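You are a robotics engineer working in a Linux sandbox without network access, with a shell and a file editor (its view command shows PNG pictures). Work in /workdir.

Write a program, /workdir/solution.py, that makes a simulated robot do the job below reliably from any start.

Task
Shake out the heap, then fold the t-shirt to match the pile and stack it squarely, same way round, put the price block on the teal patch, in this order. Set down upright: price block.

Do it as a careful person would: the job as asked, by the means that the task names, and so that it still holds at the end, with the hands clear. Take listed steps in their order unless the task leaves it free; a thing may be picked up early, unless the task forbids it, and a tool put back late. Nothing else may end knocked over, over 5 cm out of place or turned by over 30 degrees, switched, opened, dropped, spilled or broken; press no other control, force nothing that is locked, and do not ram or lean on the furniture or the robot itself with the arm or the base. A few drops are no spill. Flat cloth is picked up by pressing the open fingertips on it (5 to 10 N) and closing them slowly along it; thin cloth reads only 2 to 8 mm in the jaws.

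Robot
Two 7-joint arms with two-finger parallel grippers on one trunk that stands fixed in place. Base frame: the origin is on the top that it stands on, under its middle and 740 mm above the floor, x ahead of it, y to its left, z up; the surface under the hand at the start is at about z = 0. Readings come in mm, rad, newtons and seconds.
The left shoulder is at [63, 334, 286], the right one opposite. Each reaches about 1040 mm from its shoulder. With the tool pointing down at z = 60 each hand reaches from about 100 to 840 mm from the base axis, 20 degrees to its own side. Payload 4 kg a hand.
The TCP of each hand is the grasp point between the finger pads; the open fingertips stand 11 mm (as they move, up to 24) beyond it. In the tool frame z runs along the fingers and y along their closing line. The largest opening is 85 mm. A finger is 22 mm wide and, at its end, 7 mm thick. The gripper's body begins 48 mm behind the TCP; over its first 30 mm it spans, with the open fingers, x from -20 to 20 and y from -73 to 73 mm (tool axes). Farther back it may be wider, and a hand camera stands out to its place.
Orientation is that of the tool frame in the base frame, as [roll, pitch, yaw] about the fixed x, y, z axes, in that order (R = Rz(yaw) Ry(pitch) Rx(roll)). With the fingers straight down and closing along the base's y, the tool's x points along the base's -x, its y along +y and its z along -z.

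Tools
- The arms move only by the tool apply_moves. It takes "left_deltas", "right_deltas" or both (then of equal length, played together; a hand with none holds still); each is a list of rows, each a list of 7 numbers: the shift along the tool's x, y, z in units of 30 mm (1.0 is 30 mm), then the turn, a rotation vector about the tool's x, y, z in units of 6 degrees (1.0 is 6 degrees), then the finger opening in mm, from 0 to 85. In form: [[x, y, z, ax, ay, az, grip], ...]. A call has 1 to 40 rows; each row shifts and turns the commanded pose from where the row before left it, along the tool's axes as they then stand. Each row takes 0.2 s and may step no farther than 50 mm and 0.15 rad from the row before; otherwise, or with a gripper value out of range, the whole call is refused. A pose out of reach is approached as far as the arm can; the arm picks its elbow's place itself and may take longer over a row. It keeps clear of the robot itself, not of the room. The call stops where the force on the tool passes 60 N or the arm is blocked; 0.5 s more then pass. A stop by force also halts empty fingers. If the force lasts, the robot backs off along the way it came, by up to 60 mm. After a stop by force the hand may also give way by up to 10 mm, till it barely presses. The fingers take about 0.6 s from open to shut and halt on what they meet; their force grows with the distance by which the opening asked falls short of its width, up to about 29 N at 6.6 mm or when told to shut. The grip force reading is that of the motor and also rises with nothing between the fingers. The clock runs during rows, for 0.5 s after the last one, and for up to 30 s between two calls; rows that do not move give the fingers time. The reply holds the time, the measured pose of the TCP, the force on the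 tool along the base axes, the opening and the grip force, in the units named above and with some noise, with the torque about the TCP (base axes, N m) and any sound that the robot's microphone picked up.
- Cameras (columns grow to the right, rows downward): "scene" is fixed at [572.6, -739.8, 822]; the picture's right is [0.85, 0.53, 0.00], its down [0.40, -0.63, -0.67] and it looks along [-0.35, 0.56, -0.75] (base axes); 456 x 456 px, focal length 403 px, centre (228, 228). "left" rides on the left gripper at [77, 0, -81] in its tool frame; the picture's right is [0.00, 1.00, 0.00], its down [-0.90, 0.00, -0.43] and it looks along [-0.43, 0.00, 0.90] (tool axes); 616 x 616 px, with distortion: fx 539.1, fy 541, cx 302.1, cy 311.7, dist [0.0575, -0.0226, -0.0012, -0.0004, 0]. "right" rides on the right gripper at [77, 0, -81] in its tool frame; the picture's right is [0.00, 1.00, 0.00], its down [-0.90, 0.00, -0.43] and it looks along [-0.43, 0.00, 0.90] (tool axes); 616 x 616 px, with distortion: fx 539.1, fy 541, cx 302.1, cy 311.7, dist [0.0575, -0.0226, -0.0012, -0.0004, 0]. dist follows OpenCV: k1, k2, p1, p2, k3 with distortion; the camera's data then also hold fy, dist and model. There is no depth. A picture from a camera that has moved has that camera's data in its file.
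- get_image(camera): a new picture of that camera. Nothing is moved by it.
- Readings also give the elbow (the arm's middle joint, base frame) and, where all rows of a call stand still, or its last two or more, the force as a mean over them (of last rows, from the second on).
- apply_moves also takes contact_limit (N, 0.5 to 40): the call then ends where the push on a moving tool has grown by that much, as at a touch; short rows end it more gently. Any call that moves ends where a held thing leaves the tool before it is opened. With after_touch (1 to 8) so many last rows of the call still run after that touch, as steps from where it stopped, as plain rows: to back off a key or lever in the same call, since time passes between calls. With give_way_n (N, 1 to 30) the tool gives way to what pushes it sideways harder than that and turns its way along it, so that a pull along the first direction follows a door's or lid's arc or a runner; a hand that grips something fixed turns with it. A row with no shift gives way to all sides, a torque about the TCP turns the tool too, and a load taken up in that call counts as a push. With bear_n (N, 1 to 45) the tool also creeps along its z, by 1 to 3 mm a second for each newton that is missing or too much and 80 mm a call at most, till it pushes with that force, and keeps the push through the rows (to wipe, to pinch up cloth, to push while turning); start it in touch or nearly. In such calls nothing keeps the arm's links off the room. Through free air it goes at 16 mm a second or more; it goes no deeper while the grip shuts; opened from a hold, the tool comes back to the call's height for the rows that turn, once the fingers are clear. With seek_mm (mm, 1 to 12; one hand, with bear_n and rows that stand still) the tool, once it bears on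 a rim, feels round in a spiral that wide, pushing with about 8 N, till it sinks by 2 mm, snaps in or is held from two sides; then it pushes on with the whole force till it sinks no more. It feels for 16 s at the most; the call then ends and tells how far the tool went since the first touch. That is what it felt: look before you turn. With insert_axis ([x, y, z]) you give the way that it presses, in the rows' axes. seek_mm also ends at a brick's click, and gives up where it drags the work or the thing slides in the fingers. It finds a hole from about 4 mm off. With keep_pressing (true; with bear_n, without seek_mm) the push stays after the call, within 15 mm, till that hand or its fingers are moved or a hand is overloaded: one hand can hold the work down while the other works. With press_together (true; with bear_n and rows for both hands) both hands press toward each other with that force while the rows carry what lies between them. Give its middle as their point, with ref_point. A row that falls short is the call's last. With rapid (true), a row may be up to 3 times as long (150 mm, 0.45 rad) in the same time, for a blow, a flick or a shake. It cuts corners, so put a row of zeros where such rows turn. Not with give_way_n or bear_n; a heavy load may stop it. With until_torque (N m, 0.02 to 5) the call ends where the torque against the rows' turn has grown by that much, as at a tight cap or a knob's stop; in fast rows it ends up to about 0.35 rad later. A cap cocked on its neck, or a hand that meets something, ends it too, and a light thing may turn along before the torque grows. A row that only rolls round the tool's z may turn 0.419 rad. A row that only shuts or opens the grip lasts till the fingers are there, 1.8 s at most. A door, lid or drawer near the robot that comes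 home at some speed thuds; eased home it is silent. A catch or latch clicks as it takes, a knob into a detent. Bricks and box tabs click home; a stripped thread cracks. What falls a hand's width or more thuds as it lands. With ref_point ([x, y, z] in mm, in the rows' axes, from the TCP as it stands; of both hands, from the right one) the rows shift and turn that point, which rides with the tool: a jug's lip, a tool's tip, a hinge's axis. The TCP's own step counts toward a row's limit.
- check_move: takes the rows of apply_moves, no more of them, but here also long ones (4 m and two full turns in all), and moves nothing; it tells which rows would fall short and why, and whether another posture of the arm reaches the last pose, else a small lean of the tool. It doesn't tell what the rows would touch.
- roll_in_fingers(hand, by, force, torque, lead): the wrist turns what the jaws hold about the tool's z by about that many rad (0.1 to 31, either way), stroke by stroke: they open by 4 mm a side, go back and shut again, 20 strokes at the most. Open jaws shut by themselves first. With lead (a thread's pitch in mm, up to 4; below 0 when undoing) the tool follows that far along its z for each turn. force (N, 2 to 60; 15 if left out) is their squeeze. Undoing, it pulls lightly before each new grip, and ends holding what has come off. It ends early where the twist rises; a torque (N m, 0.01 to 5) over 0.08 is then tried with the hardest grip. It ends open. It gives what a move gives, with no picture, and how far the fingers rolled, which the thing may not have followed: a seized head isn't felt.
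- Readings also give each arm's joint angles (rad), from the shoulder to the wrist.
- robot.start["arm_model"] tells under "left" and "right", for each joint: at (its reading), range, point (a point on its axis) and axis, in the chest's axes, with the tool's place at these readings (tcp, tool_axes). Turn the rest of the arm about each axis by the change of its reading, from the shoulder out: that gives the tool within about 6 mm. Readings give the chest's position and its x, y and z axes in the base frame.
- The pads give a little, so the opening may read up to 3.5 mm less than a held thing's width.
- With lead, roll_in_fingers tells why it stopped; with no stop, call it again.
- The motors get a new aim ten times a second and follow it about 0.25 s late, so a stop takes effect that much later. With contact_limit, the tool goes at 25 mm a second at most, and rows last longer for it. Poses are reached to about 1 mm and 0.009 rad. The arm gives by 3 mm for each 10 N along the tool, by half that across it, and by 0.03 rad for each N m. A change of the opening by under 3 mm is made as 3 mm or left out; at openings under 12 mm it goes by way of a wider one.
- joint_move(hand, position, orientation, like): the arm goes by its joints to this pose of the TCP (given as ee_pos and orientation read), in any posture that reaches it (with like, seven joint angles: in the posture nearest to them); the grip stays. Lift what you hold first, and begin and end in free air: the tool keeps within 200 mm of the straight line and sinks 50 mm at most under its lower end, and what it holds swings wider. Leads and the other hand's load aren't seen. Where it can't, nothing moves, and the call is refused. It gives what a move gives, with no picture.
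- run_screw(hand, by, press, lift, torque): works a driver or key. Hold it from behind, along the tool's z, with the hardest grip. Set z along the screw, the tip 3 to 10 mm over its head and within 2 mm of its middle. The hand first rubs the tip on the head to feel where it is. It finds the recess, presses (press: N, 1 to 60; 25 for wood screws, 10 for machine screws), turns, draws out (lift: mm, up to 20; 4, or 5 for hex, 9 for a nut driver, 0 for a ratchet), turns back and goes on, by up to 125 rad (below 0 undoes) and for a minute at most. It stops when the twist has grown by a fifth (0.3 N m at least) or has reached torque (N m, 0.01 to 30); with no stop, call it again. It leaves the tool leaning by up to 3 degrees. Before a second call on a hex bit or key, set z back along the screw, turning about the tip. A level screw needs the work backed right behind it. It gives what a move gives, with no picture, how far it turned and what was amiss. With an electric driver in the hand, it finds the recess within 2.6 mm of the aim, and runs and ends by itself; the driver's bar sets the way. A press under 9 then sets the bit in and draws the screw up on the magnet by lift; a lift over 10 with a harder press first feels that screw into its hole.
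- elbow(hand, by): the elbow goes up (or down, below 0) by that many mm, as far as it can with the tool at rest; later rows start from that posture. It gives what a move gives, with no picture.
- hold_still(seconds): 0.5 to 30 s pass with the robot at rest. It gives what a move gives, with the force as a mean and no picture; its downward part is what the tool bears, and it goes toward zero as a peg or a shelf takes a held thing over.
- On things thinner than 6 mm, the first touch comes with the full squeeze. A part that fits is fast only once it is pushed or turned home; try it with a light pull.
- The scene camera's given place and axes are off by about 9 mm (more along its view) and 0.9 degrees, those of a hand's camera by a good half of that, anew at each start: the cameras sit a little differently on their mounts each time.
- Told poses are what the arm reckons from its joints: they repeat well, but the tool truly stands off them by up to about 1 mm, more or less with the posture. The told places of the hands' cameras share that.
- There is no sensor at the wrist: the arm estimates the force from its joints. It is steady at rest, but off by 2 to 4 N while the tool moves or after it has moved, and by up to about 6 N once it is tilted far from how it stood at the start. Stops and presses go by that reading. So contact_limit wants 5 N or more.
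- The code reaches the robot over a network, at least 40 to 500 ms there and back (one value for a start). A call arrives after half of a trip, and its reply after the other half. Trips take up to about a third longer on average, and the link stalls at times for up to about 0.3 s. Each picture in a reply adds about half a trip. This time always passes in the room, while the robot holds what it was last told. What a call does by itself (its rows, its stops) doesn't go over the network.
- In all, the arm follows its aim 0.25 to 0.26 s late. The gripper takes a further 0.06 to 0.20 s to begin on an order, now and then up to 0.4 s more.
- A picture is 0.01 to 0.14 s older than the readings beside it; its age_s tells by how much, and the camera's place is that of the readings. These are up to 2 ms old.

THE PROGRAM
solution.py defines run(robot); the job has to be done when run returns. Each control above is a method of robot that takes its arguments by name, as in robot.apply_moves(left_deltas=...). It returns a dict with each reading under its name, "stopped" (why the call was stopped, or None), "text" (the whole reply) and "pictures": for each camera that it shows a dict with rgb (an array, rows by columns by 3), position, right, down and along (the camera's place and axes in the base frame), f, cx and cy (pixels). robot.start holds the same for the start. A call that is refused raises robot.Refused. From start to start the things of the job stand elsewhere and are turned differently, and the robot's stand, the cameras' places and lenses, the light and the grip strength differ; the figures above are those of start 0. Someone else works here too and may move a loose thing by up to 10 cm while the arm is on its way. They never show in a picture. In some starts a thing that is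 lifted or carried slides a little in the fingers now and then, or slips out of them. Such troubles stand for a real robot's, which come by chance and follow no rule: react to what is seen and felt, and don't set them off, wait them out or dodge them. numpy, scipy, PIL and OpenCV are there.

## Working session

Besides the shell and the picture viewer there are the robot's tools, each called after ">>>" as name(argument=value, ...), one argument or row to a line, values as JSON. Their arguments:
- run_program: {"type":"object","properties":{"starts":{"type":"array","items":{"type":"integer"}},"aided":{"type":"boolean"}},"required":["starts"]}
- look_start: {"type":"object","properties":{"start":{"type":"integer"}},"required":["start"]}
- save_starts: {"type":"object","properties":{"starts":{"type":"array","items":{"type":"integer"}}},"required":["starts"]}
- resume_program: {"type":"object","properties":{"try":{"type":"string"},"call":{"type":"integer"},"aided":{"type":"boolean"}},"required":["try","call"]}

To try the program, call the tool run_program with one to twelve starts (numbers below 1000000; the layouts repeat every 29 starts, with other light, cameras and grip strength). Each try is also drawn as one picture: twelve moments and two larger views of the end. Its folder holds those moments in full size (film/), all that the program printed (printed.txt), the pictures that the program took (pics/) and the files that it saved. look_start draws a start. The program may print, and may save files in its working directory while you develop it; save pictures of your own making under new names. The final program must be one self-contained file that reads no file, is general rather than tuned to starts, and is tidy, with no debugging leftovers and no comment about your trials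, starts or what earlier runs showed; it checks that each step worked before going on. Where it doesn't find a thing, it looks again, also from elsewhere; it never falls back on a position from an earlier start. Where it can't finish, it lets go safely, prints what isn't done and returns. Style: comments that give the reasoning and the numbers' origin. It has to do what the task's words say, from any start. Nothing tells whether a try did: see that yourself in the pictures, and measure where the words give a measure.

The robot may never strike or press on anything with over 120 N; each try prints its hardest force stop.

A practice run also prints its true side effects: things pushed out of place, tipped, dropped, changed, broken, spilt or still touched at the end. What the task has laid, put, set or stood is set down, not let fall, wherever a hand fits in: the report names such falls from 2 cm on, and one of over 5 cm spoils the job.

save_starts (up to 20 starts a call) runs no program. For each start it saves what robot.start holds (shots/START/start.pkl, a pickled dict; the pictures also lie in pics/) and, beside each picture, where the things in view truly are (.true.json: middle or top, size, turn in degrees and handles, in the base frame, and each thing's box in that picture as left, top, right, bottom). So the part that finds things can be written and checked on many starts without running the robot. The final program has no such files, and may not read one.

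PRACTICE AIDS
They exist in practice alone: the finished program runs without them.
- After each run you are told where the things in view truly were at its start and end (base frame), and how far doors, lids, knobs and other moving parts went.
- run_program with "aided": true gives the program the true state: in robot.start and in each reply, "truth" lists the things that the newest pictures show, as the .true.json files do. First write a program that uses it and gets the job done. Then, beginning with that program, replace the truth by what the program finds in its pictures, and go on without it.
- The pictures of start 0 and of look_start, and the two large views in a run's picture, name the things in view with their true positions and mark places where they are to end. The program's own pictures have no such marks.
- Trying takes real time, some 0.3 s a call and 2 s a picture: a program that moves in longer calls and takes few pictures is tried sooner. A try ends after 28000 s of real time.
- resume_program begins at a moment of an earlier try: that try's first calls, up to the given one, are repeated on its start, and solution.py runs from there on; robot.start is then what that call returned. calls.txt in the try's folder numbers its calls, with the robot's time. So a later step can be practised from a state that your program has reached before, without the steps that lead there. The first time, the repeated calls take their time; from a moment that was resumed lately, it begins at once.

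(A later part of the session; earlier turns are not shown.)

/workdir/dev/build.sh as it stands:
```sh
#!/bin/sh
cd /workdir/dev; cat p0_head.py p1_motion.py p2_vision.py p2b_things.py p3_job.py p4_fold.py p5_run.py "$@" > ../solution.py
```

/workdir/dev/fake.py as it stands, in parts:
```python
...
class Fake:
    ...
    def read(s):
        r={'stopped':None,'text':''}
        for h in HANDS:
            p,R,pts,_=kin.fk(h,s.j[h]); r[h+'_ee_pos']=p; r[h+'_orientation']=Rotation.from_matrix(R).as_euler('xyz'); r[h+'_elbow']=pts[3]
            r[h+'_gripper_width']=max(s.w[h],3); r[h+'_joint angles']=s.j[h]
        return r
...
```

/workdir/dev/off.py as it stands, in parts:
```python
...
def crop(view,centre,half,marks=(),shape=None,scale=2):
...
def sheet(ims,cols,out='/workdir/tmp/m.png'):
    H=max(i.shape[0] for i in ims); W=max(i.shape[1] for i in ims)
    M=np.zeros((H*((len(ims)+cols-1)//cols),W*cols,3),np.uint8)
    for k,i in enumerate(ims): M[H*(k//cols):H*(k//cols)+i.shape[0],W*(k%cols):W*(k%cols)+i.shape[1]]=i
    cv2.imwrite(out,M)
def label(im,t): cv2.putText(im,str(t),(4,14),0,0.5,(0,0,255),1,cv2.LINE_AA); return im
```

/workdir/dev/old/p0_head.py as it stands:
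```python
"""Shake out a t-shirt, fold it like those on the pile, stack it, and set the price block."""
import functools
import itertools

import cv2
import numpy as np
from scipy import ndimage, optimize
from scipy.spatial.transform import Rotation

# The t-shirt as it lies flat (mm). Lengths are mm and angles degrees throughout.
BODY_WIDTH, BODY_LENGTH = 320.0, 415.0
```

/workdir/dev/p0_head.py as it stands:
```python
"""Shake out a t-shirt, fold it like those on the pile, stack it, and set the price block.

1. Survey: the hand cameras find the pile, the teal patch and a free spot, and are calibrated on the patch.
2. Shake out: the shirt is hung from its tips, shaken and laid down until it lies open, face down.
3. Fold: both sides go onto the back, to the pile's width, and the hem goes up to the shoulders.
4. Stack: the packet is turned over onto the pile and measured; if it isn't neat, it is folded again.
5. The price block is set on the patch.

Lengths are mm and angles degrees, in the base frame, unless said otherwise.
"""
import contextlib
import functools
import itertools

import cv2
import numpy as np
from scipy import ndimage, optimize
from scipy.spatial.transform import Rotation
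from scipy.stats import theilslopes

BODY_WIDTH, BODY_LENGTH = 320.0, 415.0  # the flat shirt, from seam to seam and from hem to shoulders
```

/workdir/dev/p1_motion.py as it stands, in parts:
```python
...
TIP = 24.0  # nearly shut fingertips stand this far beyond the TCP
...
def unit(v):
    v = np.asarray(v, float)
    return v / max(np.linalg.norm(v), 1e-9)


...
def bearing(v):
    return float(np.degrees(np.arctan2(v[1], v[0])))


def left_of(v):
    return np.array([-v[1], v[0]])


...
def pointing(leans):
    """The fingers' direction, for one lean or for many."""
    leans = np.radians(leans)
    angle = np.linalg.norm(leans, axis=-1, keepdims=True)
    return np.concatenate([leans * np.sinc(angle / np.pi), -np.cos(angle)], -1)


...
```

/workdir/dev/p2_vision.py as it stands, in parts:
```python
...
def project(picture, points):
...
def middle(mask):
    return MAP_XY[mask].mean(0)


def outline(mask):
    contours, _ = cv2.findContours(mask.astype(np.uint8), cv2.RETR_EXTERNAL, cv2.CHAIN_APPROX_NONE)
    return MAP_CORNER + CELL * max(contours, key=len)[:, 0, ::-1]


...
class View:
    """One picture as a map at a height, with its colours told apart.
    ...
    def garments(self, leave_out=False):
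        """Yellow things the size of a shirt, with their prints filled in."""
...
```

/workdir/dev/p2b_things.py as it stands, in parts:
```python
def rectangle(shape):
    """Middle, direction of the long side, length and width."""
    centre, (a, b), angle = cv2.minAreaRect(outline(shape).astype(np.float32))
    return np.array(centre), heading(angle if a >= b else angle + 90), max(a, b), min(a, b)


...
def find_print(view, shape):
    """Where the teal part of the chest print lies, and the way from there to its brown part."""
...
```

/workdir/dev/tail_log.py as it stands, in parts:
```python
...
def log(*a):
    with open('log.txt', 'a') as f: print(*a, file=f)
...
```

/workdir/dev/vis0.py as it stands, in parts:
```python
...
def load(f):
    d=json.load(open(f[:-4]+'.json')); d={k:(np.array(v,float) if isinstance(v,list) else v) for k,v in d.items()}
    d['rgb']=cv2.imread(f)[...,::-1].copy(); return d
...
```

>>> run_program(
  starts=[116,118,119,126,127,128,130,39,21,26,24,9],
  aided=true,
)

```text
start 116: the program crashed; ended at 472 s after 152 calls; force stops 0; side effects: none; picture: runs/021_start116/film.png
truly, at the start (base frame, mm): rumpled yellow t-shirt middle [259.0, -551.0, 28.0], its own corners (two of the hem, then the upper outer ends) [[324.0, -559.0, 2.0], [283.0, -477.0, 2.0], [249.0, -455.0, 1.0], [315.0, -626.0, 1.0]], the middle of its top edge [158.0, -545.0, 2.0], 20% lying open; price block middle [568.0, 192.0, 17.0], turned 85.0 degrees; teal patch top [497.0, 63.0, 6.0], turned 91.0 degrees; folded yellow t-shirt middle [344.0, 122.0, 37.0], turned 92.0 degrees; shirt board middle [373.0, 120.0, 3.0], turned 91.0 degrees; folded yellow t-shirt middle [336.0, 119.0, 16.0], turned 91.0 degrees
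truly, at the end (base frame, mm): rumpled yellow t-shirt middle [420.0, -257.0, 5.0], its own corners (two of the hem, then the upper outer ends) [[484.0, -469.0, 5.0], [287.0, -433.0, 4.0], [242.0, -88.0, 28.0], [652.0, -247.0, -35.0]], the middle of its top edge [472.0, -77.0, 2.0], 86% lying open; price block middle [568.0, 192.0, 17.0], turned 85.0 degrees; teal patch top [497.0, 63.0, 6.0], turned 91.0 degrees; folded yellow t-shirt middle [344.0, 122.0, 37.0], turned 92.0 degrees; folded yellow t-shirt middle [336.0, 120.0, 16.0], turned 91.0 degrees; shirt board middle [373.0, 121.0, 3.0], turned 91.0 degrees; pad of kraft card middle [-95.0, -570.0, 9.0], turned 97.0 degrees
t 371.3 rounds 5 {'size': 13, 'edges': 18, 'sticking out': 4, 'square': 14, 'collar': -6, 'creases': 23}
Traceback (most recent call last):
  File "solution.py", line 1546, in run
    raise RuntimeError("partial test: one attempt only")
RuntimeError: partial test: one attempt only

start 118: the program crashed; ended at 433 s after 141 calls; force stops 0; side effects: none; picture: runs/021_start118/film.png
truly, at the start (base frame, mm): rumpled yellow t-shirt middle [233.0, -649.0, 28.0], its own corners (two of the hem, then the upper outer ends) [[298.0, -661.0, 2.0], [261.0, -577.0, 2.0], [228.0, -553.0, 1.0], [285.0, -727.0, 1.0]], the middle of its top edge [132.0, -639.0, 2.0], 20% lying open; price block middle [545.0, 137.0, 17.0], turned 86.0 degrees; teal patch top [490.0, -97.0, 6.0], turned 87.0 degrees; folded yellow t-shirt middle [342.0, -28.0, 37.0], turned 88.0 degrees; shirt board middle [370.0, -31.0, 3.0], turned 87.0 degrees; folded yellow t-shirt middle [335.0, -27.0, 16.0], turned 87.0 degrees
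truly, at the end (base frame, mm): rumpled yellow t-shirt middle [357.0, -27.0, 66.0], its own corners (two of the hem, then the upper outer ends) [[282.0, -65.0, 53.0], [316.0, 27.0, 49.0], [289.0, -60.0, 70.0], [316.0, 33.0, 62.0]], the middle of its top edge [232.0, -4.0, 49.0], 28% lying open; price block middle [545.0, 137.0, 17.0], turned 86.0 degrees; teal patch top [490.0, -97.0, 6.0], turned 87.0 degrees; napkin middle [251.0, 453.0, 20.0], its own corners [[259.0, 365.0, 1.0], [273.0, 435.0, 6.0], [260.0, 557.0, 1.0], [169.0, 394.0, 1.0]], 24% lying open; folded yellow t-shirt middle [342.0, -28.0, 37.0], turned 88.0 degrees; folded yellow t-shirt middle [335.0, -27.0, 16.0], turned 87.0 degrees
t 431.9 rounds 6 {'size': 6, 'edges': 13, 'sticking out': 9, 'square': 7, 'collar': 17, 'creases': 16}
Traceback (most recent call last):
  File "solution.py", line 1546, in run
    raise RuntimeError("partial test: one attempt only")
RuntimeError: partial test: one attempt only

start 119: the program crashed; ended at 472 s after 152 calls; force stops 0; side effects: none; picture: runs/021_start119/film.png
truly, at the start (base frame, mm): rumpled yellow t-shirt middle [262.0, -624.0, 28.0], its own corners (two of the hem, then the upper outer ends) [[322.0, -651.0, 2.0], [306.0, -561.0, 2.0], [279.0, -529.0, 1.0], [295.0, -712.0, 1.0]], the middle of its top edge [166.0, -591.0, 2.0], 21% lying open; price block middle [561.0, 94.0, 17.0], turned 91.0 degrees; teal patch top [496.0, -63.0, 6.0], turned 93.0 degrees; folded yellow t-shirt middle [341.0, -10.0, 37.0], turned 94.0 degrees; folded yellow t-shirt middle [332.0, -13.0, 16.0], turned 93.0 degrees; shirt board middle [370.0, -10.0, 3.0], turned 93.0 degrees
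truly, at the end (base frame, mm): rumpled yellow t-shirt middle [328.0, -346.0, 8.0], its own corners (two of the hem, then the upper outer ends) [[508.0, -484.0, 2.0], [257.0, -594.0, 6.0], [408.0, -306.0, 10.0], [435.0, -162.0, 5.0]], the middle of its top edge [272.0, -234.0, 11.0], 61% lying open; price block middle [561.0, 94.0, 17.0], turned 91.0 degrees; teal patch top [496.0, -63.0, 6.0], turned 93.0 degrees; folded yellow t-shirt middle [341.0, -10.0, 37.0], turned 94.0 degrees; folded yellow t-shirt middle [332.0, -13.0, 16.0], turned 93.0 degrees; shirt board middle [370.0, -10.0, 3.0], turned 93.0 degrees; pad of kraft card middle [-95.0, -670.0, 9.0], turned 97.0 degrees
t 371.4 rounds 5 {'size': 6, 'edges': 10, 'sticking out': 6, 'square': 8, 'collar': 1, 'creases': 25}
Traceback (most recent call last):
  File "solution.py", line 1546, in run
    raise RuntimeError("partial test: one attempt only")
RuntimeError: partial test: one attempt only

start 126: the program crashed; ended at 533 s after 160 calls; force stops 0; side effects: none; picture: runs/021_start126/film.png
truly, at the start (base frame, mm): rumpled yellow t-shirt middle [525.0, -376.0, 28.0], its own corners (two of the hem, then the upper outer ends) [[564.0, -324.0, 2.0], [472.0, -319.0, 2.0], [436.0, -337.0, 1.0], [617.0, -365.0, 1.0]], the middle of its top edge [470.0, -462.0, 2.0], 20% lying open; price block middle [254.0, 406.0, 17.0], turned 134.0 degrees; teal patch top [323.0, 235.0, 6.0], turned 140.0 degrees; folded yellow t-shirt middle [178.0, 158.0, 37.0], turned 141.0 degrees; shirt board middle [198.0, 179.0, 3.0], turned 140.0 degrees; folded yellow t-shirt middle [176.0, 148.0, 16.0], turned 140.0 degrees
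truly, at the end (base frame, mm): rumpled yellow t-shirt middle [458.0, -239.0, 14.0], its own corners (two of the hem, then the upper outer ends) [[414.0, -458.0, 2.0], [506.0, -314.0, 12.0], [456.0, 45.0, 7.0], [511.0, -419.0, 9.0]], the middle of its top edge [534.0, -198.0, 2.0], 36% lying open; price block middle [254.0, 406.0, 17.0], turned 134.0 degrees; teal patch top [323.0, 235.0, 6.0], turned 140.0 degrees; folded yellow t-shirt middle [178.0, 158.0, 37.0], turned 141.0 degrees; shirt board middle [198.0, 179.0, 3.0], turned 140.0 degrees; folded yellow t-shirt middle [176.0, 148.0, 16.0], turned 140.0 degrees
Starting over: the sides are not folded in.
Traceback (most recent call last):
  File "solution.py", line 1546, in run
    raise RuntimeError("partial test: one attempt only")
RuntimeError: partial test: one attempt only

start 127: the program crashed; ended at 469 s after 152 calls; force stops 0; side effects: none; picture: runs/021_start127/film.png
truly, at the start (base frame, mm): rumpled yellow t-shirt middle [281.0, -539.0, 28.0], its own corners (two of the hem, then the upper outer ends) [[343.0, -559.0, 2.0], [318.0, -471.0, 2.0], [289.0, -442.0, 1.0], [321.0, -623.0, 1.0]], the middle of its top edge [182.0, -514.0, 2.0], 21% lying open; price block middle [566.0, 242.0, 17.0], turned 79.0 degrees; teal patch top [493.0, 80.0, 6.0], turned 90.0 degrees; folded yellow t-shirt middle [341.0, 142.0, 37.0], turned 90.0 degrees; folded yellow t-shirt middle [334.0, 141.0, 16.0], turned 89.0 degrees; shirt board middle [370.0, 140.0, 3.0], turned 90.0 degrees
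truly, at the end (base frame, mm): rumpled yellow t-shirt middle [428.0, -218.0, 24.0], its own corners (two of the hem, then the upper outer ends) [[267.0, -254.0, 12.0], [427.0, -243.0, 43.0], [463.0, -253.0, 16.0], [406.0, -178.0, 9.0]], the middle of its top edge [444.0, -189.0, 8.0], 19% lying open; price block middle [566.0, 242.0, 17.0], turned 79.0 degrees; teal patch top [493.0, 75.0, 6.0], turned 89.0 degrees; folded yellow t-shirt middle [342.0, 139.0, 37.0], turned 90.0 degrees; folded yellow t-shirt middle [336.0, 139.0, 16.0], turned 89.0 degrees; shirt board middle [371.0, 137.0, 3.0], turned 89.0 degrees; napkin middle [250.0, 553.0, 20.0], its own corners [[259.0, 465.0, 1.0], [273.0, 535.0, 6.0], [260.0, 657.0, 1.0], [169.0, 494.0, 1.0]], 24% lying open
t 402.0 rounds 6 {'size': 10, 'edges': 8, 'sticking out': 5, 'square': 10, 'collar': 13, 'creases': 25}
Traceback (most recent call last):
  File "solution.py", line 1546, in run
    raise RuntimeError("partial test: one attempt only")
RuntimeError: partial test: one attempt only

start 128: the program crashed; ended at 486 s after 149 calls; force stops 0; side effects: none; picture: runs/021_start128/film.png
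truly, at the start (base frame, mm): rumpled yellow t-shirt middle [244.0, -718.0, 28.0], its own corners (two of the hem, then the upper outer ends) [[304.0, -744.0, 2.0], [287.0, -654.0, 2.0], [261.0, -623.0, 1.0], [277.0, -806.0, 1.0]], the middle of its top edge [148.0, -685.0, 2.0], 20% lying open; price block middle [568.0, 10.0, 17.0], turned 90.0 degrees; teal patch top [485.0, -139.0, 6.0], turned 83.0 degrees; folded yellow t-shirt middle [343.0, -59.0, 37.0], turned 83.0 degrees; folded yellow t-shirt middle [336.0, -53.0, 16.0], turned 82.0 degrees; shirt board middle [371.0, -64.0, 3.0], turned 83.0 degrees
truly, at the end (base frame, mm): rumpled yellow t-shirt middle [314.0, -464.0, 7.0], its own corners (two of the hem, then the upper outer ends) [[199.0, -701.0, 7.0], [411.0, -512.0, 8.0], [208.0, -218.0, 8.0], [491.0, -595.0, 8.0]], the middle of its top edge [418.0, -344.0, 2.0], 58% lying open; price block middle [568.0, 10.0, 17.0], turned 90.0 degrees; teal patch top [485.0, -139.0, 6.0], turned 83.0 degrees; folded yellow t-shirt middle [343.0, -58.0, 37.0], turned 83.0 degrees; folded yellow t-shirt middle [336.0, -53.0, 16.0], turned 82.0 degrees; shirt board middle [371.0, -64.0, 3.0], turned 83.0 degrees; pad of kraft card middle [-95.0, -770.0, 9.0], turned 97.0 degrees
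t 377.4 rounds 5 {'size': 13, 'edges': 11, 'sticking out': 8, 'square': 10, 'collar': 11, 'creases': 25}
Traceback (most recent call last):
  File "solution.py", line 1546, in run
    raise RuntimeError("partial test: one attempt only")
RuntimeError: partial test: one attempt only

start 130: the program crashed; ended at 481 s after 157 calls; force stops 0; side effects: none; picture: runs/021_start130/film.png
truly, at the start (base frame, mm): rumpled yellow t-shirt middle [163.0, -613.0, 28.0], its own corners (two of the hem, then the upper outer ends) [[219.0, -647.0, 2.0], [215.0, -555.0, 2.0], [193.0, -521.0, 1.0], [183.0, -704.0, 1.0]], the middle of its top edge [73.0, -566.0, 2.0], 20% lying open; price block middle [442.0, 141.0, 17.0], turned 94.0 degrees; teal patch top [398.0, -99.0, 6.0], turned 89.0 degrees; folded yellow t-shirt middle [248.0, -34.0, 37.0], turned 89.0 degrees; shirt board middle [277.0, -36.0, 3.0], turned 89.0 degrees; folded yellow t-shirt middle [241.0, -33.0, 16.0], turned 88.0 degrees
truly, at the end (base frame, mm): rumpled yellow t-shirt middle [286.0, -387.0, 9.0], its own corners (two of the hem, then the upper outer ends) [[325.0, -573.0, 2.0], [283.0, -594.0, 2.0], [414.0, -329.0, 12.0], [308.0, -236.0, 4.0]], the middle of its top edge [220.0, -246.0, 10.0], 60% lying open; price block middle [442.0, 141.0, 17.0], turned 94.0 degrees; teal patch top [398.0, -99.0, 6.0], turned 89.0 degrees; folded yellow t-shirt middle [248.0, -34.0, 37.0], turned 89.0 degrees; folded yellow t-shirt middle [241.0, -33.0, 16.0], turned 88.0 degrees; shirt board middle [277.0, -36.0, 3.0], turned 89.0 degrees; pad of kraft card middle [-195.0, -670.0, 9.0], turned 97.0 degrees
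t 386.8 rounds 5 {'size': 14, 'edges': 10, 'sticking out': 8, 'square': 6, 'collar': 8, 'creases': 25}
Traceback (most recent call last):
  File "solution.py", line 1546, in run
    raise RuntimeError("partial test: one attempt only")
RuntimeError: partial test: one attempt only

start 39: the program crashed; ended at 466 s after 151 calls; force stops 0; side effects: none; picture: runs/021_start39/film.png
truly, at the start (base frame, mm): rumpled yellow t-shirt middle [525.0, -376.0, 28.0], its own corners (two of the hem, then the upper outer ends) [[564.0, -324.0, 2.0], [472.0, -319.0, 2.0], [436.0, -337.0, 1.0], [617.0, -365.0, 1.0]], the middle of its top edge [470.0, -462.0, 2.0], 20% lying open; price block middle [254.0, 406.0, 17.0], turned 134.0 degrees; teal patch top [323.0, 235.0, 6.0], turned 140.0 degrees; folded yellow t-shirt middle [178.0, 159.0, 37.0], turned 141.0 degrees; shirt board middle [198.0, 179.0, 3.0], turned 140.0 degrees; folded yellow t-shirt middle [176.0, 149.0, 16.0], turned 140.0 degrees
truly, at the end (base frame, mm): rumpled yellow t-shirt middle [373.0, -147.0, 14.0], its own corners (two of the hem, then the upper outer ends) [[382.0, -365.0, 12.0], [467.0, -329.0, 11.0], [326.0, -44.0, 29.0], [493.0, -57.0, 20.0]], the middle of its top edge [291.0, -72.0, 2.0], 36% lying open; price block middle [254.0, 406.0, 17.0], turned 134.0 degrees; teal patch top [323.0, 235.0, 6.0], turned 140.0 degrees; folded yellow t-shirt middle [178.0, 158.0, 37.0], turned 141.0 degrees; folded yellow t-shirt middle [176.0, 148.0, 16.0], turned 140.0 degrees; shirt board middle [198.0, 179.0, 3.0], turned 140.0 degrees; pad of kraft card middle [336.0, -612.0, 9.0], turned 142.0 degrees
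t 391.1 rounds 6 {'size': 14, 'edges': 15, 'sticking out': 4, 'square': 14, 'collar': 2, 'creases': 24}
Traceback (most recent call last):
  File "solution.py", line 1546, in run
    raise RuntimeError("partial test: one attempt only")
RuntimeError: partial test: one attempt only

start 21: the program crashed; ended at 504 s after 156 calls; force stops 0; side effects: none; picture: runs/021_start21/film.png
truly, at the start (base frame, mm): rumpled yellow t-shirt middle [99.0, -596.0, 28.0], its own corners (two of the hem, then the upper outer ends) [[164.0, -601.0, 2.0], [118.0, -521.0, 2.0], [83.0, -501.0, 1.0], [158.0, -668.0, 1.0]], the middle of its top edge [-3.0, -596.0, 2.0], 21% lying open; price block middle [467.0, 125.0, 17.0], turned 93.0 degrees; teal patch top [396.0, -4.0, 6.0], turned 88.0 degrees; folded yellow t-shirt middle [247.0, 64.0, 37.0], turned 88.0 degrees; shirt board middle [276.0, 61.0, 3.0], turned 88.0 degrees; folded yellow t-shirt middle [241.0, 65.0, 16.0], turned 87.0 degrees
truly, at the end (base frame, mm): rumpled yellow t-shirt middle [287.0, -326.0, 9.0], its own corners (two of the hem, then the upper outer ends) [[148.0, -529.0, 30.0], [390.0, -367.0, 6.0], [161.0, -113.0, 18.0], [465.0, -447.0, 10.0]], the middle of its top edge [379.0, -203.0, 3.0], 55% lying open; price block middle [467.0, 125.0, 17.0], turned 93.0 degrees; teal patch top [396.0, -4.0, 6.0], turned 88.0 degrees; folded yellow t-shirt middle [247.0, 64.0, 37.0], turned 88.0 degrees; folded yellow t-shirt middle [240.0, 65.0, 16.0], turned 87.0 degrees; shirt board middle [276.0, 61.0, 3.0], turned 88.0 degrees; pad of kraft card middle [-195.0, -620.0, 9.0], turned 97.0 degrees
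t 401.1 rounds 5 {'size': 6, 'edges': 10, 'sticking out': 11, 'square': 4, 'collar': 14, 'creases': 23}
Traceback (most recent call last):
  File "solution.py", line 1546, in run
    raise RuntimeError("partial test: one attempt only")
RuntimeError: partial test: one attempt only

start 26: the program crashed; ended at 477 s after 150 calls; force stops 0; side effects: none; picture: runs/021_start26/film.png
truly, at the start (base frame, mm): rumpled yellow t-shirt middle [238.0, -748.0, 28.0], its own corners (two of the hem, then the upper outer ends) [[303.0, -742.0, 2.0], [245.0, -671.0, 2.0], [207.0, -657.0, 1.0], [308.0, -809.0, 1.0]], the middle of its top edge [137.0, -765.0, 2.0], 21% lying open; price block middle [568.0, 10.0, 17.0], turned 90.0 degrees; teal patch top [501.0, -129.0, 6.0], turned 88.0 degrees; folded yellow t-shirt middle [351.0, -61.0, 37.0], turned 88.0 degrees; folded yellow t-shirt middle [345.0, -61.0, 16.0], turned 87.0 degrees; shirt board middle [380.0, -64.0, 3.0], turned 88.0 degrees
truly, at the end (base frame, mm): rumpled yellow t-shirt middle [378.0, -418.0, 8.0], its own corners (two of the hem, then the upper outer ends) [[256.0, -649.0, 7.0], [522.0, -579.0, 2.0], [477.0, -221.0, 5.0], [489.0, -384.0, 3.0]], the middle of its top edge [253.0, -267.0, 2.0], 59% lying open; price block middle [568.0, 10.0, 17.0], turned 90.0 degrees; teal patch top [503.0, -138.0, 6.0], turned 86.0 degrees; folded yellow t-shirt middle [356.0, -66.0, 37.0], turned 87.0 degrees; folded yellow t-shirt middle [349.0, -64.0, 16.0], turned 86.0 degrees; shirt board middle [384.0, -70.0, 3.0], turned 86.0 degrees; pad of kraft card middle [-95.0, -770.0, 9.0], turned 97.0 degrees
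t 408.4 rounds 6 {'size': 16, 'edges': 19, 'sticking out': 6, 'square': 11, 'collar': 7, 'creases': -8}
Traceback (most recent call last):
  File "solution.py", line 1546, in run
    raise RuntimeError("partial test: one attempt only")
RuntimeError: partial test: one attempt only

start 24: the program crashed; ended at 492 s after 153 calls; force stops 0; side effects: none; picture: runs/021_start24/film.png
truly, at the start (base frame, mm): rumpled yellow t-shirt middle [247.0, -422.0, 28.0], its own corners (two of the hem, then the upper outer ends) [[312.0, -432.0, 2.0], [273.0, -349.0, 2.0], [239.0, -326.0, 1.0], [301.0, -498.0, 1.0]], the middle of its top edge [146.0, -414.0, 2.0], 20% lying open; price block middle [562.0, 282.0, 17.0], turned 90.0 degrees; teal patch top [491.0, 175.0, 6.0], turned 86.0 degrees; folded yellow t-shirt middle [344.0, 247.0, 37.0], turned 87.0 degrees; folded yellow t-shirt middle [337.0, 249.0, 16.0], turned 86.0 degrees; shirt board middle [372.0, 243.0, 3.0], turned 86.0 degrees
truly, at the end (base frame, mm): rumpled yellow t-shirt middle [344.0, -105.0, 8.0], its own corners (two of the hem, then the upper outer ends) [[519.0, -283.0, 2.0], [227.0, -331.0, 19.0], [400.0, -25.0, 9.0], [486.0, 64.0, 2.0]], the middle of its top edge [264.0, 37.0, 14.0], 65% lying open; price block middle [562.0, 282.0, 17.0], turned 90.0 degrees; teal patch top [491.0, 175.0, 6.0], turned 86.0 degrees; folded yellow t-shirt middle [343.0, 247.0, 37.0], turned 87.0 degrees; folded yellow t-shirt middle [337.0, 249.0, 16.0], turned 86.0 degrees; shirt board middle [372.0, 243.0, 3.0], turned 86.0 degrees; pad of kraft card middle [-95.0, -470.0, 9.0], turned 97.0 degrees
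t 393.1 rounds 6 {'size': 16, 'edges': 18, 'sticking out': 11, 'square': 13, 'collar': 11, 'creases': 25}
Traceback (most recent call last):
  File "solution.py", line 1546, in run
    raise RuntimeError("partial test: one attempt only")
RuntimeError: partial test: one attempt only

start 9: the program crashed; ended at 485 s after 146 calls; force stops 0; side effects: none; picture: runs/021_start9/film.png
truly, at the start (base frame, mm): rumpled yellow t-shirt middle [170.0, -618.0, 28.0], its own corners (two of the hem, then the upper outer ends) [[235.0, -618.0, 2.0], [183.0, -542.0, 2.0], [147.0, -524.0, 1.0], [235.0, -685.0, 1.0]], the middle of its top edge [68.0, -626.0, 2.0], 20% lying open; price block middle [468.0, 110.0, 17.0], turned 90.0 degrees; teal patch top [403.0, -63.0, 6.0], turned 89.0 degrees; folded yellow t-shirt middle [252.0, 0.0, 37.0], turned 90.0 degrees; shirt board middle [281.0, -2.0, 3.0], turned 89.0 degrees; folded yellow t-shirt middle [246.0, 0.0, 16.0], turned 89.0 degrees
truly, at the end (base frame, mm): rumpled yellow t-shirt middle [261.0, -374.0, 14.0], its own corners (two of the hem, then the upper outer ends) [[409.0, -459.0, 2.0], [180.0, -529.0, 25.0], [402.0, -360.0, 2.0], [266.0, -233.0, 2.0]], the middle of its top edge [192.0, -225.0, 2.0], 35% lying open; price block middle [468.0, 110.0, 17.0], turned 90.0 degrees; teal patch top [403.0, -63.0, 6.0], turned 89.0 degrees; folded yellow t-shirt middle [252.0, 0.0, 37.0], turned 90.0 degrees; folded yellow t-shirt middle [245.0, 0.0, 16.0], turned 89.0 degrees; shirt board middle [281.0, -2.0, 3.0], turned 89.0 degrees; pad of kraft card middle [-195.0, -670.0, 9.0], turned 97.0 degrees
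t 414.4 rounds 6 {'size': 6, 'edges': 14, 'sticking out': 2, 'square': 11, 'collar': 9, 'creases': 25}
Traceback (most recent call last):
  File "solution.py", line 1546, in run
    raise RuntimeError("partial test: one attempt only")
RuntimeError: partial test: one attempt only
```

```bash
cd /workdir; sh dev/build.sh
```

```text
(no output)
```

```bash
cd /workdir; cat > dev/tops21.py <<'EOF'
exec(open('/workdir/dev/off.py').read())
import pickle,os
ims=[];hs=[]
for s in (116,118,119,127,128,130,39,21,26,24,9):
    d=f'runs/021_start{s}'
    pic,g,pile,pp=pickle.load(open(d+'/pile60.pkl','rb')); c,al=pile[:2]
    u=np.arange(-150,150,.75); v=np.arange(-140,140,.75)
    P=c-u[:,None,None]*al-v[None,:,None]*left_of(al)
    px=project(pic,np.dstack([P,np.full(P.shape[:2],60.)])).astype(np.float32)
    im=cv2.remap(pic['rgb'][...,::-1].copy(),px[...,0],px[...,1],cv2.INTER_CUBIC)
    cv2.rectangle(im,(int((140-94.5)/.75),int((150-114.5)/.75)),(int((140+94.5)/.75),int((150+114.5)/.75)),(255,0,0),1)
    ims.append(label(im,str(s)))
    view=View(pic,g,60.); shape=[x for x in view.garments() if np.linalg.norm(middle(x)-c)<120][0]
    axes=np.array([al,left_of(al)]).T; a,b=((outline(shape)-c)@axes).T; pr=find_print(view,shape)
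    T=[t for t in pickle.load(open(d+'/truth.pkl','rb')) if 'neck' in t][0]
    own=lambda p:np.round((np.array(p[:2])-c)@axes).astype(int)
    print(s,'ahead',round(a.min()),round(a.max()),'across',round(b.min()),round(b.max()),'print',np.round((pr[0]-pp[0])@axes),round(pr[1]-pp[1]),'neck',own(T['neck']),'mid',own(T['centre']),'top',T['top_z'],'corners',[tuple(own(p).tolist()) for p in T['own_corners']])
    hs.append(np.hstack([cv2.resize(cv2.imread(f'{d}/hang_{k}.png'),(260,260)) for k in ('left','right','scene')]))
sheet(ims,4); os.system('cp tmp/m.png tmp/m1.png'); sheet(hs,2)
EOF
python3 dev/tops21.py; grep -h "== \|rounds" runs/021_start126/log.txt | tail -20; grep -c . runs/021_start126/log.txt; for s in 116 119 127 128 130 39 21 26 24 9 126; do echo $s $(grep -c sleeve_by_print runs/021_start$s/log.txt) $(grep '^#' runs/021_start$s/log.txt | tail -1 | cut -c1-30); done
```

```text
116 ahead -121 119 across -100 86 print [-9. -7.] 11 neck [-100  -36] mid [16 -4] top 86.0 corners [(-52, -37), (-51, 32), (-59, -24), (-16, 52)]
118 ahead -126 121 across -90 104 print [-22.   4.] -9 neck [-112   20] mid [14  2] top 87.0 corners [(-60, -39), (-29, 55), (-53, -33), (-30, 61)]
119 ahead -119 130 across -95 88 print [-8. -8.] 5 neck [-101  -26] mid [21 -7] top 90.0 corners [(-56, -36), (-33, 77), (-14, -52), (-12, 63)]
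127 ahead -131 111 across -106 84 print [-33. -13.] 0 neck [-120  -22] mid [ 4 -9] top 86.0 corners [(-75, -68), (-54, 31), (-44, -52), (-51, 55)]
128 ahead -114 120 across -109 93 print [ -7. -10.] 1 neck [-99 -22] mid [17 -9] top 89.0 corners [(-65, -52), (-56, 60), (-2, -43), (-33, 43)]
130 ahead -107 123 across -108 90 print [-4. -4.] 4 neck [-92 -19] mid [18 -6] top 92.0 corners [(-70, -50), (-54, 65), (-4, -58), (-14, 34)]
39 ahead -106 124 across -104 95 print [2. 7.] 1 neck [-86   4] mid [22 -5] top 92.0 corners [(-30, -99), (-64, 33), (-27, -52), (-19, 27)]
21 ahead -128 120 across -96 108 print [-29.  11.] -6 neck [-119   23] mid [8 0] top 90.0 corners [(-68, -65), (-45, 58), (-44, -32), (-61, 26)]
26 ahead -107 118 across -98 101 print [-10. -16.] -3 neck [-93 -13] mid [17 -1] top 90.0 corners [(-77, -43), (-43, 64), (-30, -26), (-21, 57)]
24 ahead -121 117 across -101 84 print [-14.  -6.] 4 neck [-114  -24] mid [12 -9] top 91.0 corners [(-89, -68), (-50, 11), (-46, -57), (-21, 46)]
9 ahead -117 117 across -102 104 print [-12.  -4.] 1 neck [-105  -12] mid [9 1] top 89.0 corners [(-73, -41), (-68, 94), (-28, -45), (-33, 50)]
   == shirt 42 [527, -379] rounds_left 41
   == shirt 46 [527, -380] rounds_left 41
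   == shirt 54 [509, -187] rounds_left 40
   == shirt 62 [437, -186] rounds_left 39
   == shirt 71 [436, -208] rounds_left 38
   == shirt 75 [435, -228] rounds_left 37
   == shirt 87 [442, -170] rounds_left 37
   == shirt 99 [418, -213] rounds_left 37
   == shirt 101 [417, -213] rounds_left 36
   == shirt 105 [411, -213] rounds_left 36
   == shirt 113 [475, -180] rounds_left 35
   == shirt 121 [452, -188] rounds_left 34
   == shirt 129 [436, -187] rounds_left 33
   == shirt 139 [457, -220] rounds_left 32
   == shirt 145 [469, -88] rounds_left 31
   == shirt 154 [469, -171] rounds_left 30
214
116 0 #152 [3677s t=472.1] call<_ord
119 0 #152 [3806s t=472.0] call<_ord
127 0 #152 [3656s t=468.9] call<_ord
128 0 #149 [3588s t=485.7] call<_ord
130 0 #157 [3691s t=480.6] call<_ord
39 0 #151 [3578s t=465.8] call<_ord
21 0 #156 [3754s t=503.4] call<_ord
26 0 #150 [3613s t=476.9] call<_ord
24 0 #153 [3746s t=492.0] call<_ord
9 0 #146 [3743s t=485.3] call<_ord
126 0 #160 [3561s t=532.5] call<_ord
```

View /workdir/tmp/m1.png

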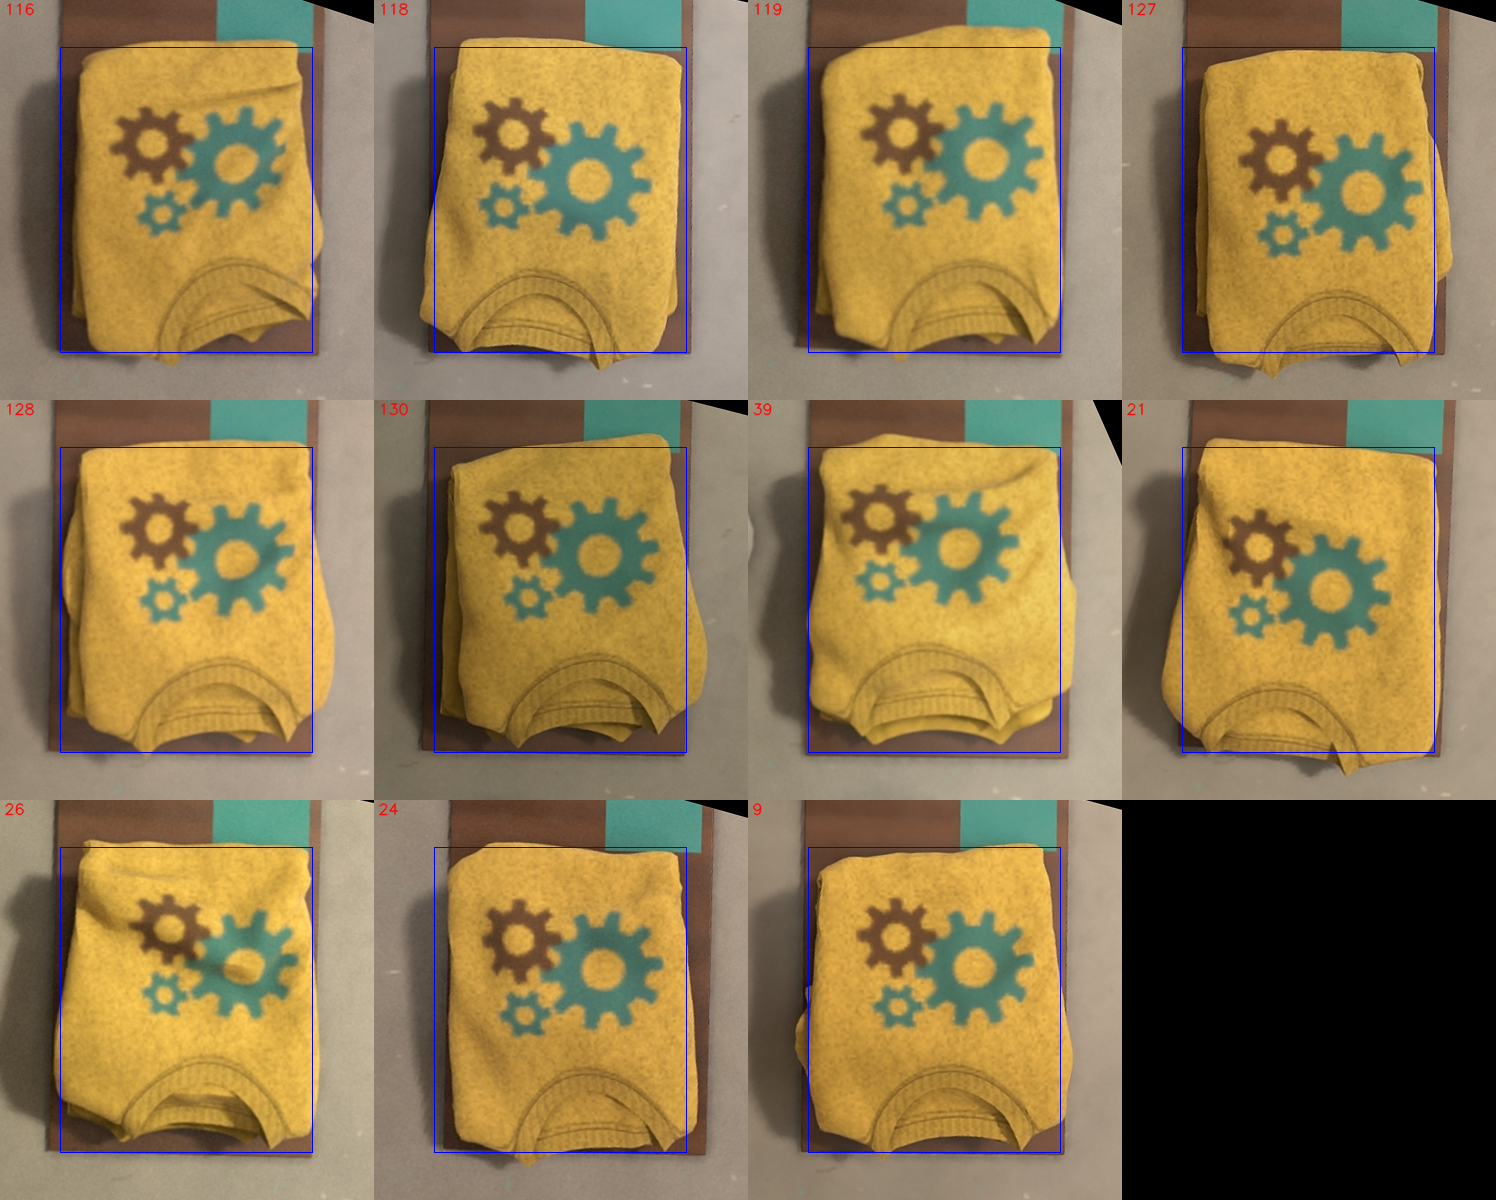

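View /workdir/tmp/m.png

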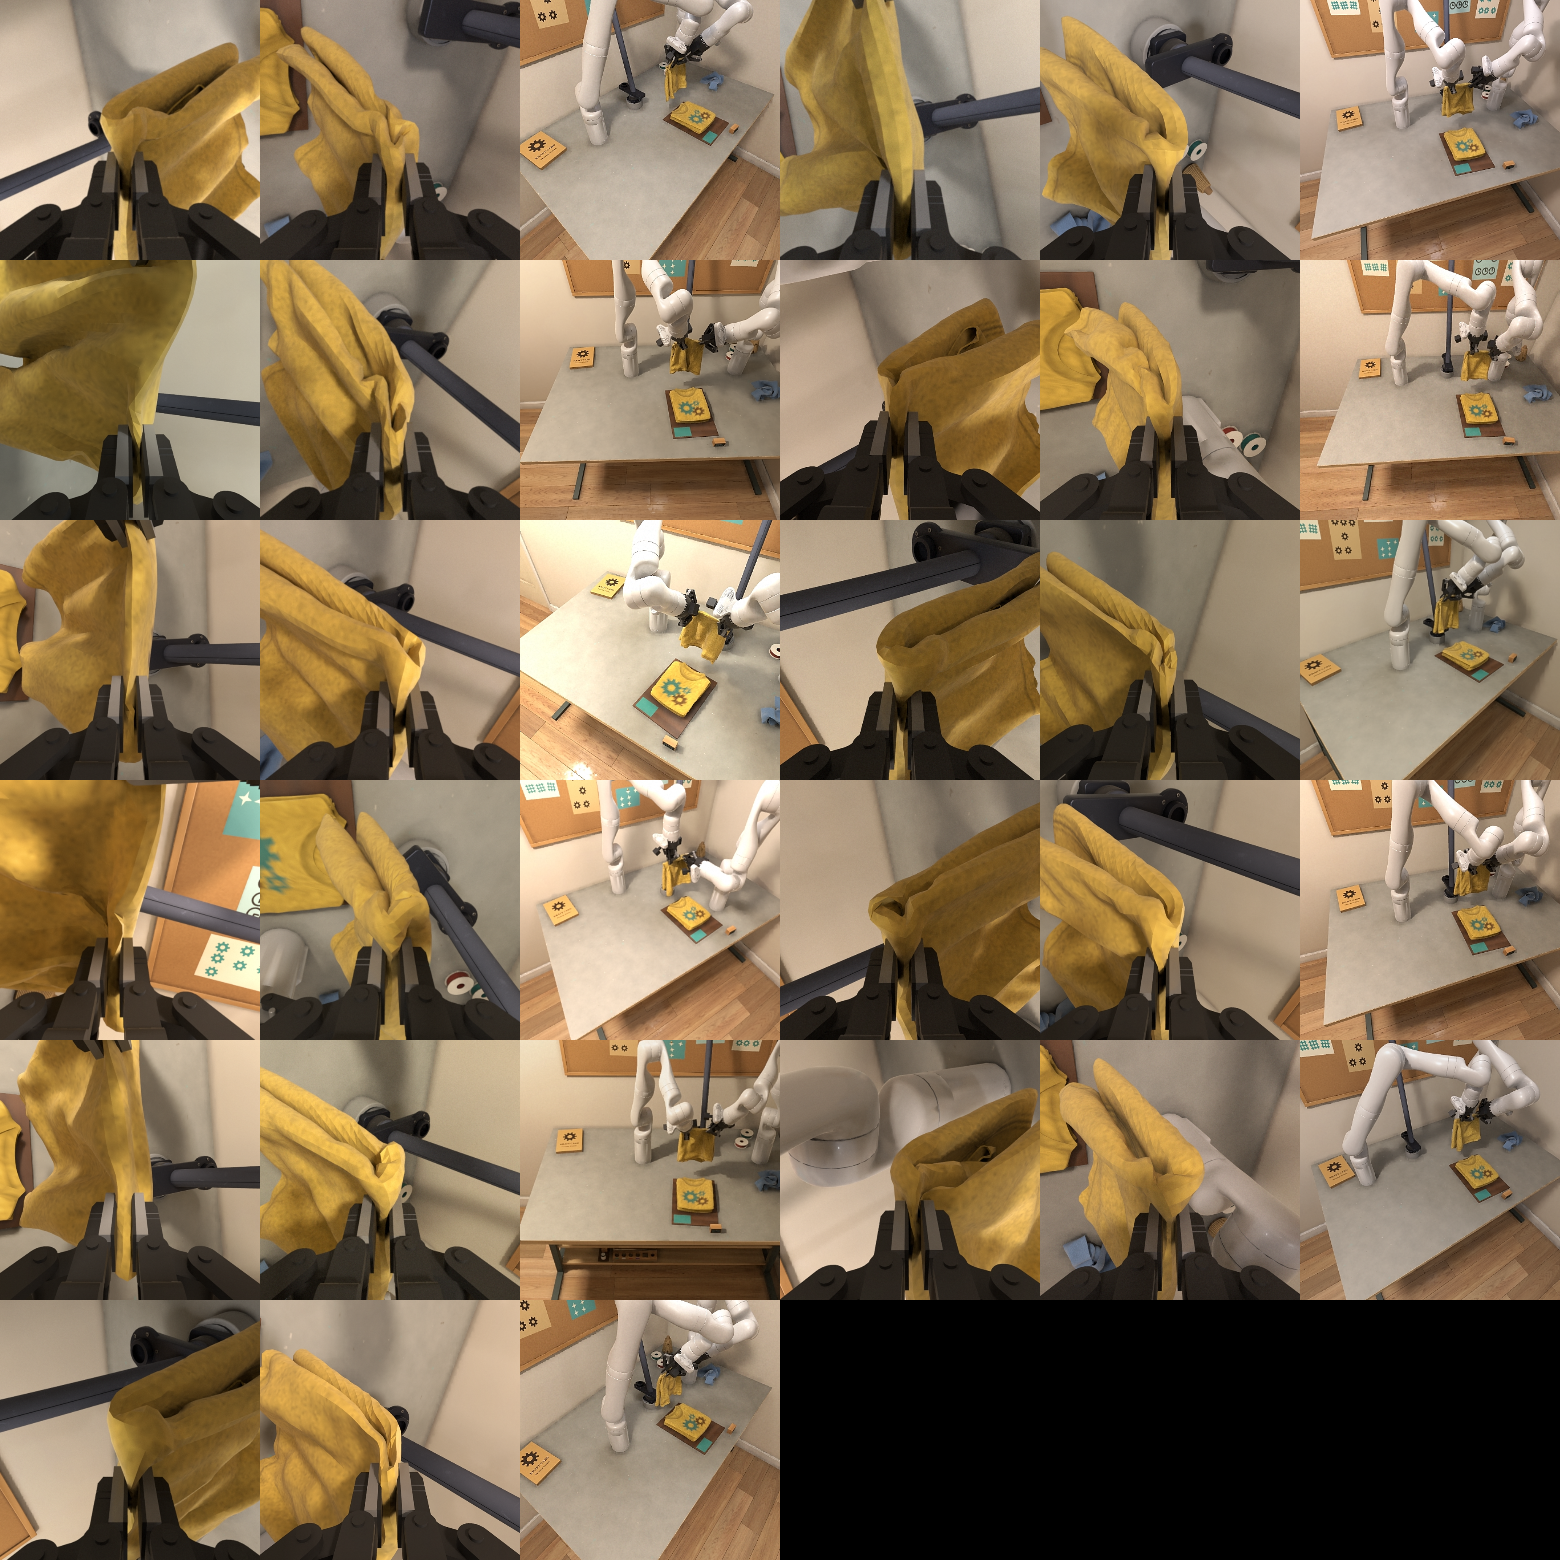

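```bash
cd /workdir; cat > dev/t12.py <<'EOF'
exec(open('/workdir/dev/off.py').read())
import pickle,re,sys
num=lambda f:int(f.split('/')[-1].split('_')[0])
ims=[]
for s in (116,118,119,127,128,130,39,21,26,24,9):
    d=f'runs/021_start{s}'; L=open(d+'/log.txt').read().split('\n')
    i=[k for k,l in enumerate(L) if 'lay_on_pile' in l][0]
    if 0: print('\n'.join(l[:230] for l in L[i-3:i+1]))
    l=[l for l in L[:i] if 'bear_n' in l][-1]; n=int(l.split()[0][1:])
    P={h:np.array(eval(re.search(h+r'(\[.*?\])',l.split('}')[1]).group(1)),float) for h in 'LR'}
    tip={h:p[:3]+TIP*pointing(p[4:]) for h,p in P.items()}; w=re.findall(r'w=([\d.]+)',l)
    # true places when the shirt last lay open and as a packet
    T=[(k,l) for k,l in enumerate(L[:i]) if 'neck' in l]
    def parse(l): 
        m=re.match(r'\s*(\[\[.*\]\]) neck (\[.*?\]) open (\S+)',l); return np.array(eval(m.group(1)),float),np.array(eval(m.group(2)),float),float(m.group(3))
    op=[parse(l) for k,l in T if parse(l)[2]>0.9][-1]; up=unit((op[1]-op[0][:2].mean(0))[:2]); nk=parse(T[-1][1])[1]
    mid=(tip['L']+tip['R'])[:2]/2; dl=(tip['L']-tip['R'])[:2]
    pic,g,pile,pp=pickle.load(open(d+'/pile60.pkl','rb')); c,al=pile[:2]
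    t=[t for t in pickle.load(open(d+'/truth.pkl','rb')) if 'neck' in t][0]; res=(np.array(t['neck'][:2])-c)@np.array([al,left_of(al)]).T
    print(s,'up',round(bearing(up),1),'skew',round(dl@up,1),'neck side by body',round((nk[:2]-mid)@left_of(up)),'by grips',round((nk[:2]-mid)@unit(dl)),'len',round((nk[:2]-mid)@up),'w',w,'-> neck',np.round(res))
    rs=[f for f in sorted(glob.glob(d+'/pics/*_right.png'),key=num)]
EOF
python3 dev/t12.py
cat > dev/t13.py <<'EOF'
exec(open('/workdir/dev/off.py').read())
import re
num=lambda f:int(f.split('/')[-1].split('_')[0])
ims=[]
for s,last in ((126,14),(116,3),(119,3),(127,2),(128,3),(130,3),(39,2),(21,3),(26,2),(24,3),(9,2)):
    d=f'runs/021_start{s}'; rs=sorted(glob.glob(d+'/pics/*_right.png'),key=num); g=View(load(rs[1])).grey
    c=np.array(eval(re.findall(r'== shirt \d+ (\[.*?\])',open(d+'/log.txt').read())[4]))
    for f in rs[-last:]: ims.append(label(crop(View(load(f),g),c,330,scale=0.6),f'{s} {num(f)}'))
sheet(ims,8)
EOF
python3 dev/t13.py
```

```text
Traceback (most recent call last):
  File "/workdir/dev/t12.py", line 7, in <module>
    i=[k for k,l in enumerate(L) if 'lay_on_pile' in l][0]
      ~~~~~~~~~~~~~~~~~~~~~~~~~~~~~~~~~~~~~~~~~~~~~~~~~^^^
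IndexError: list index out of range
```

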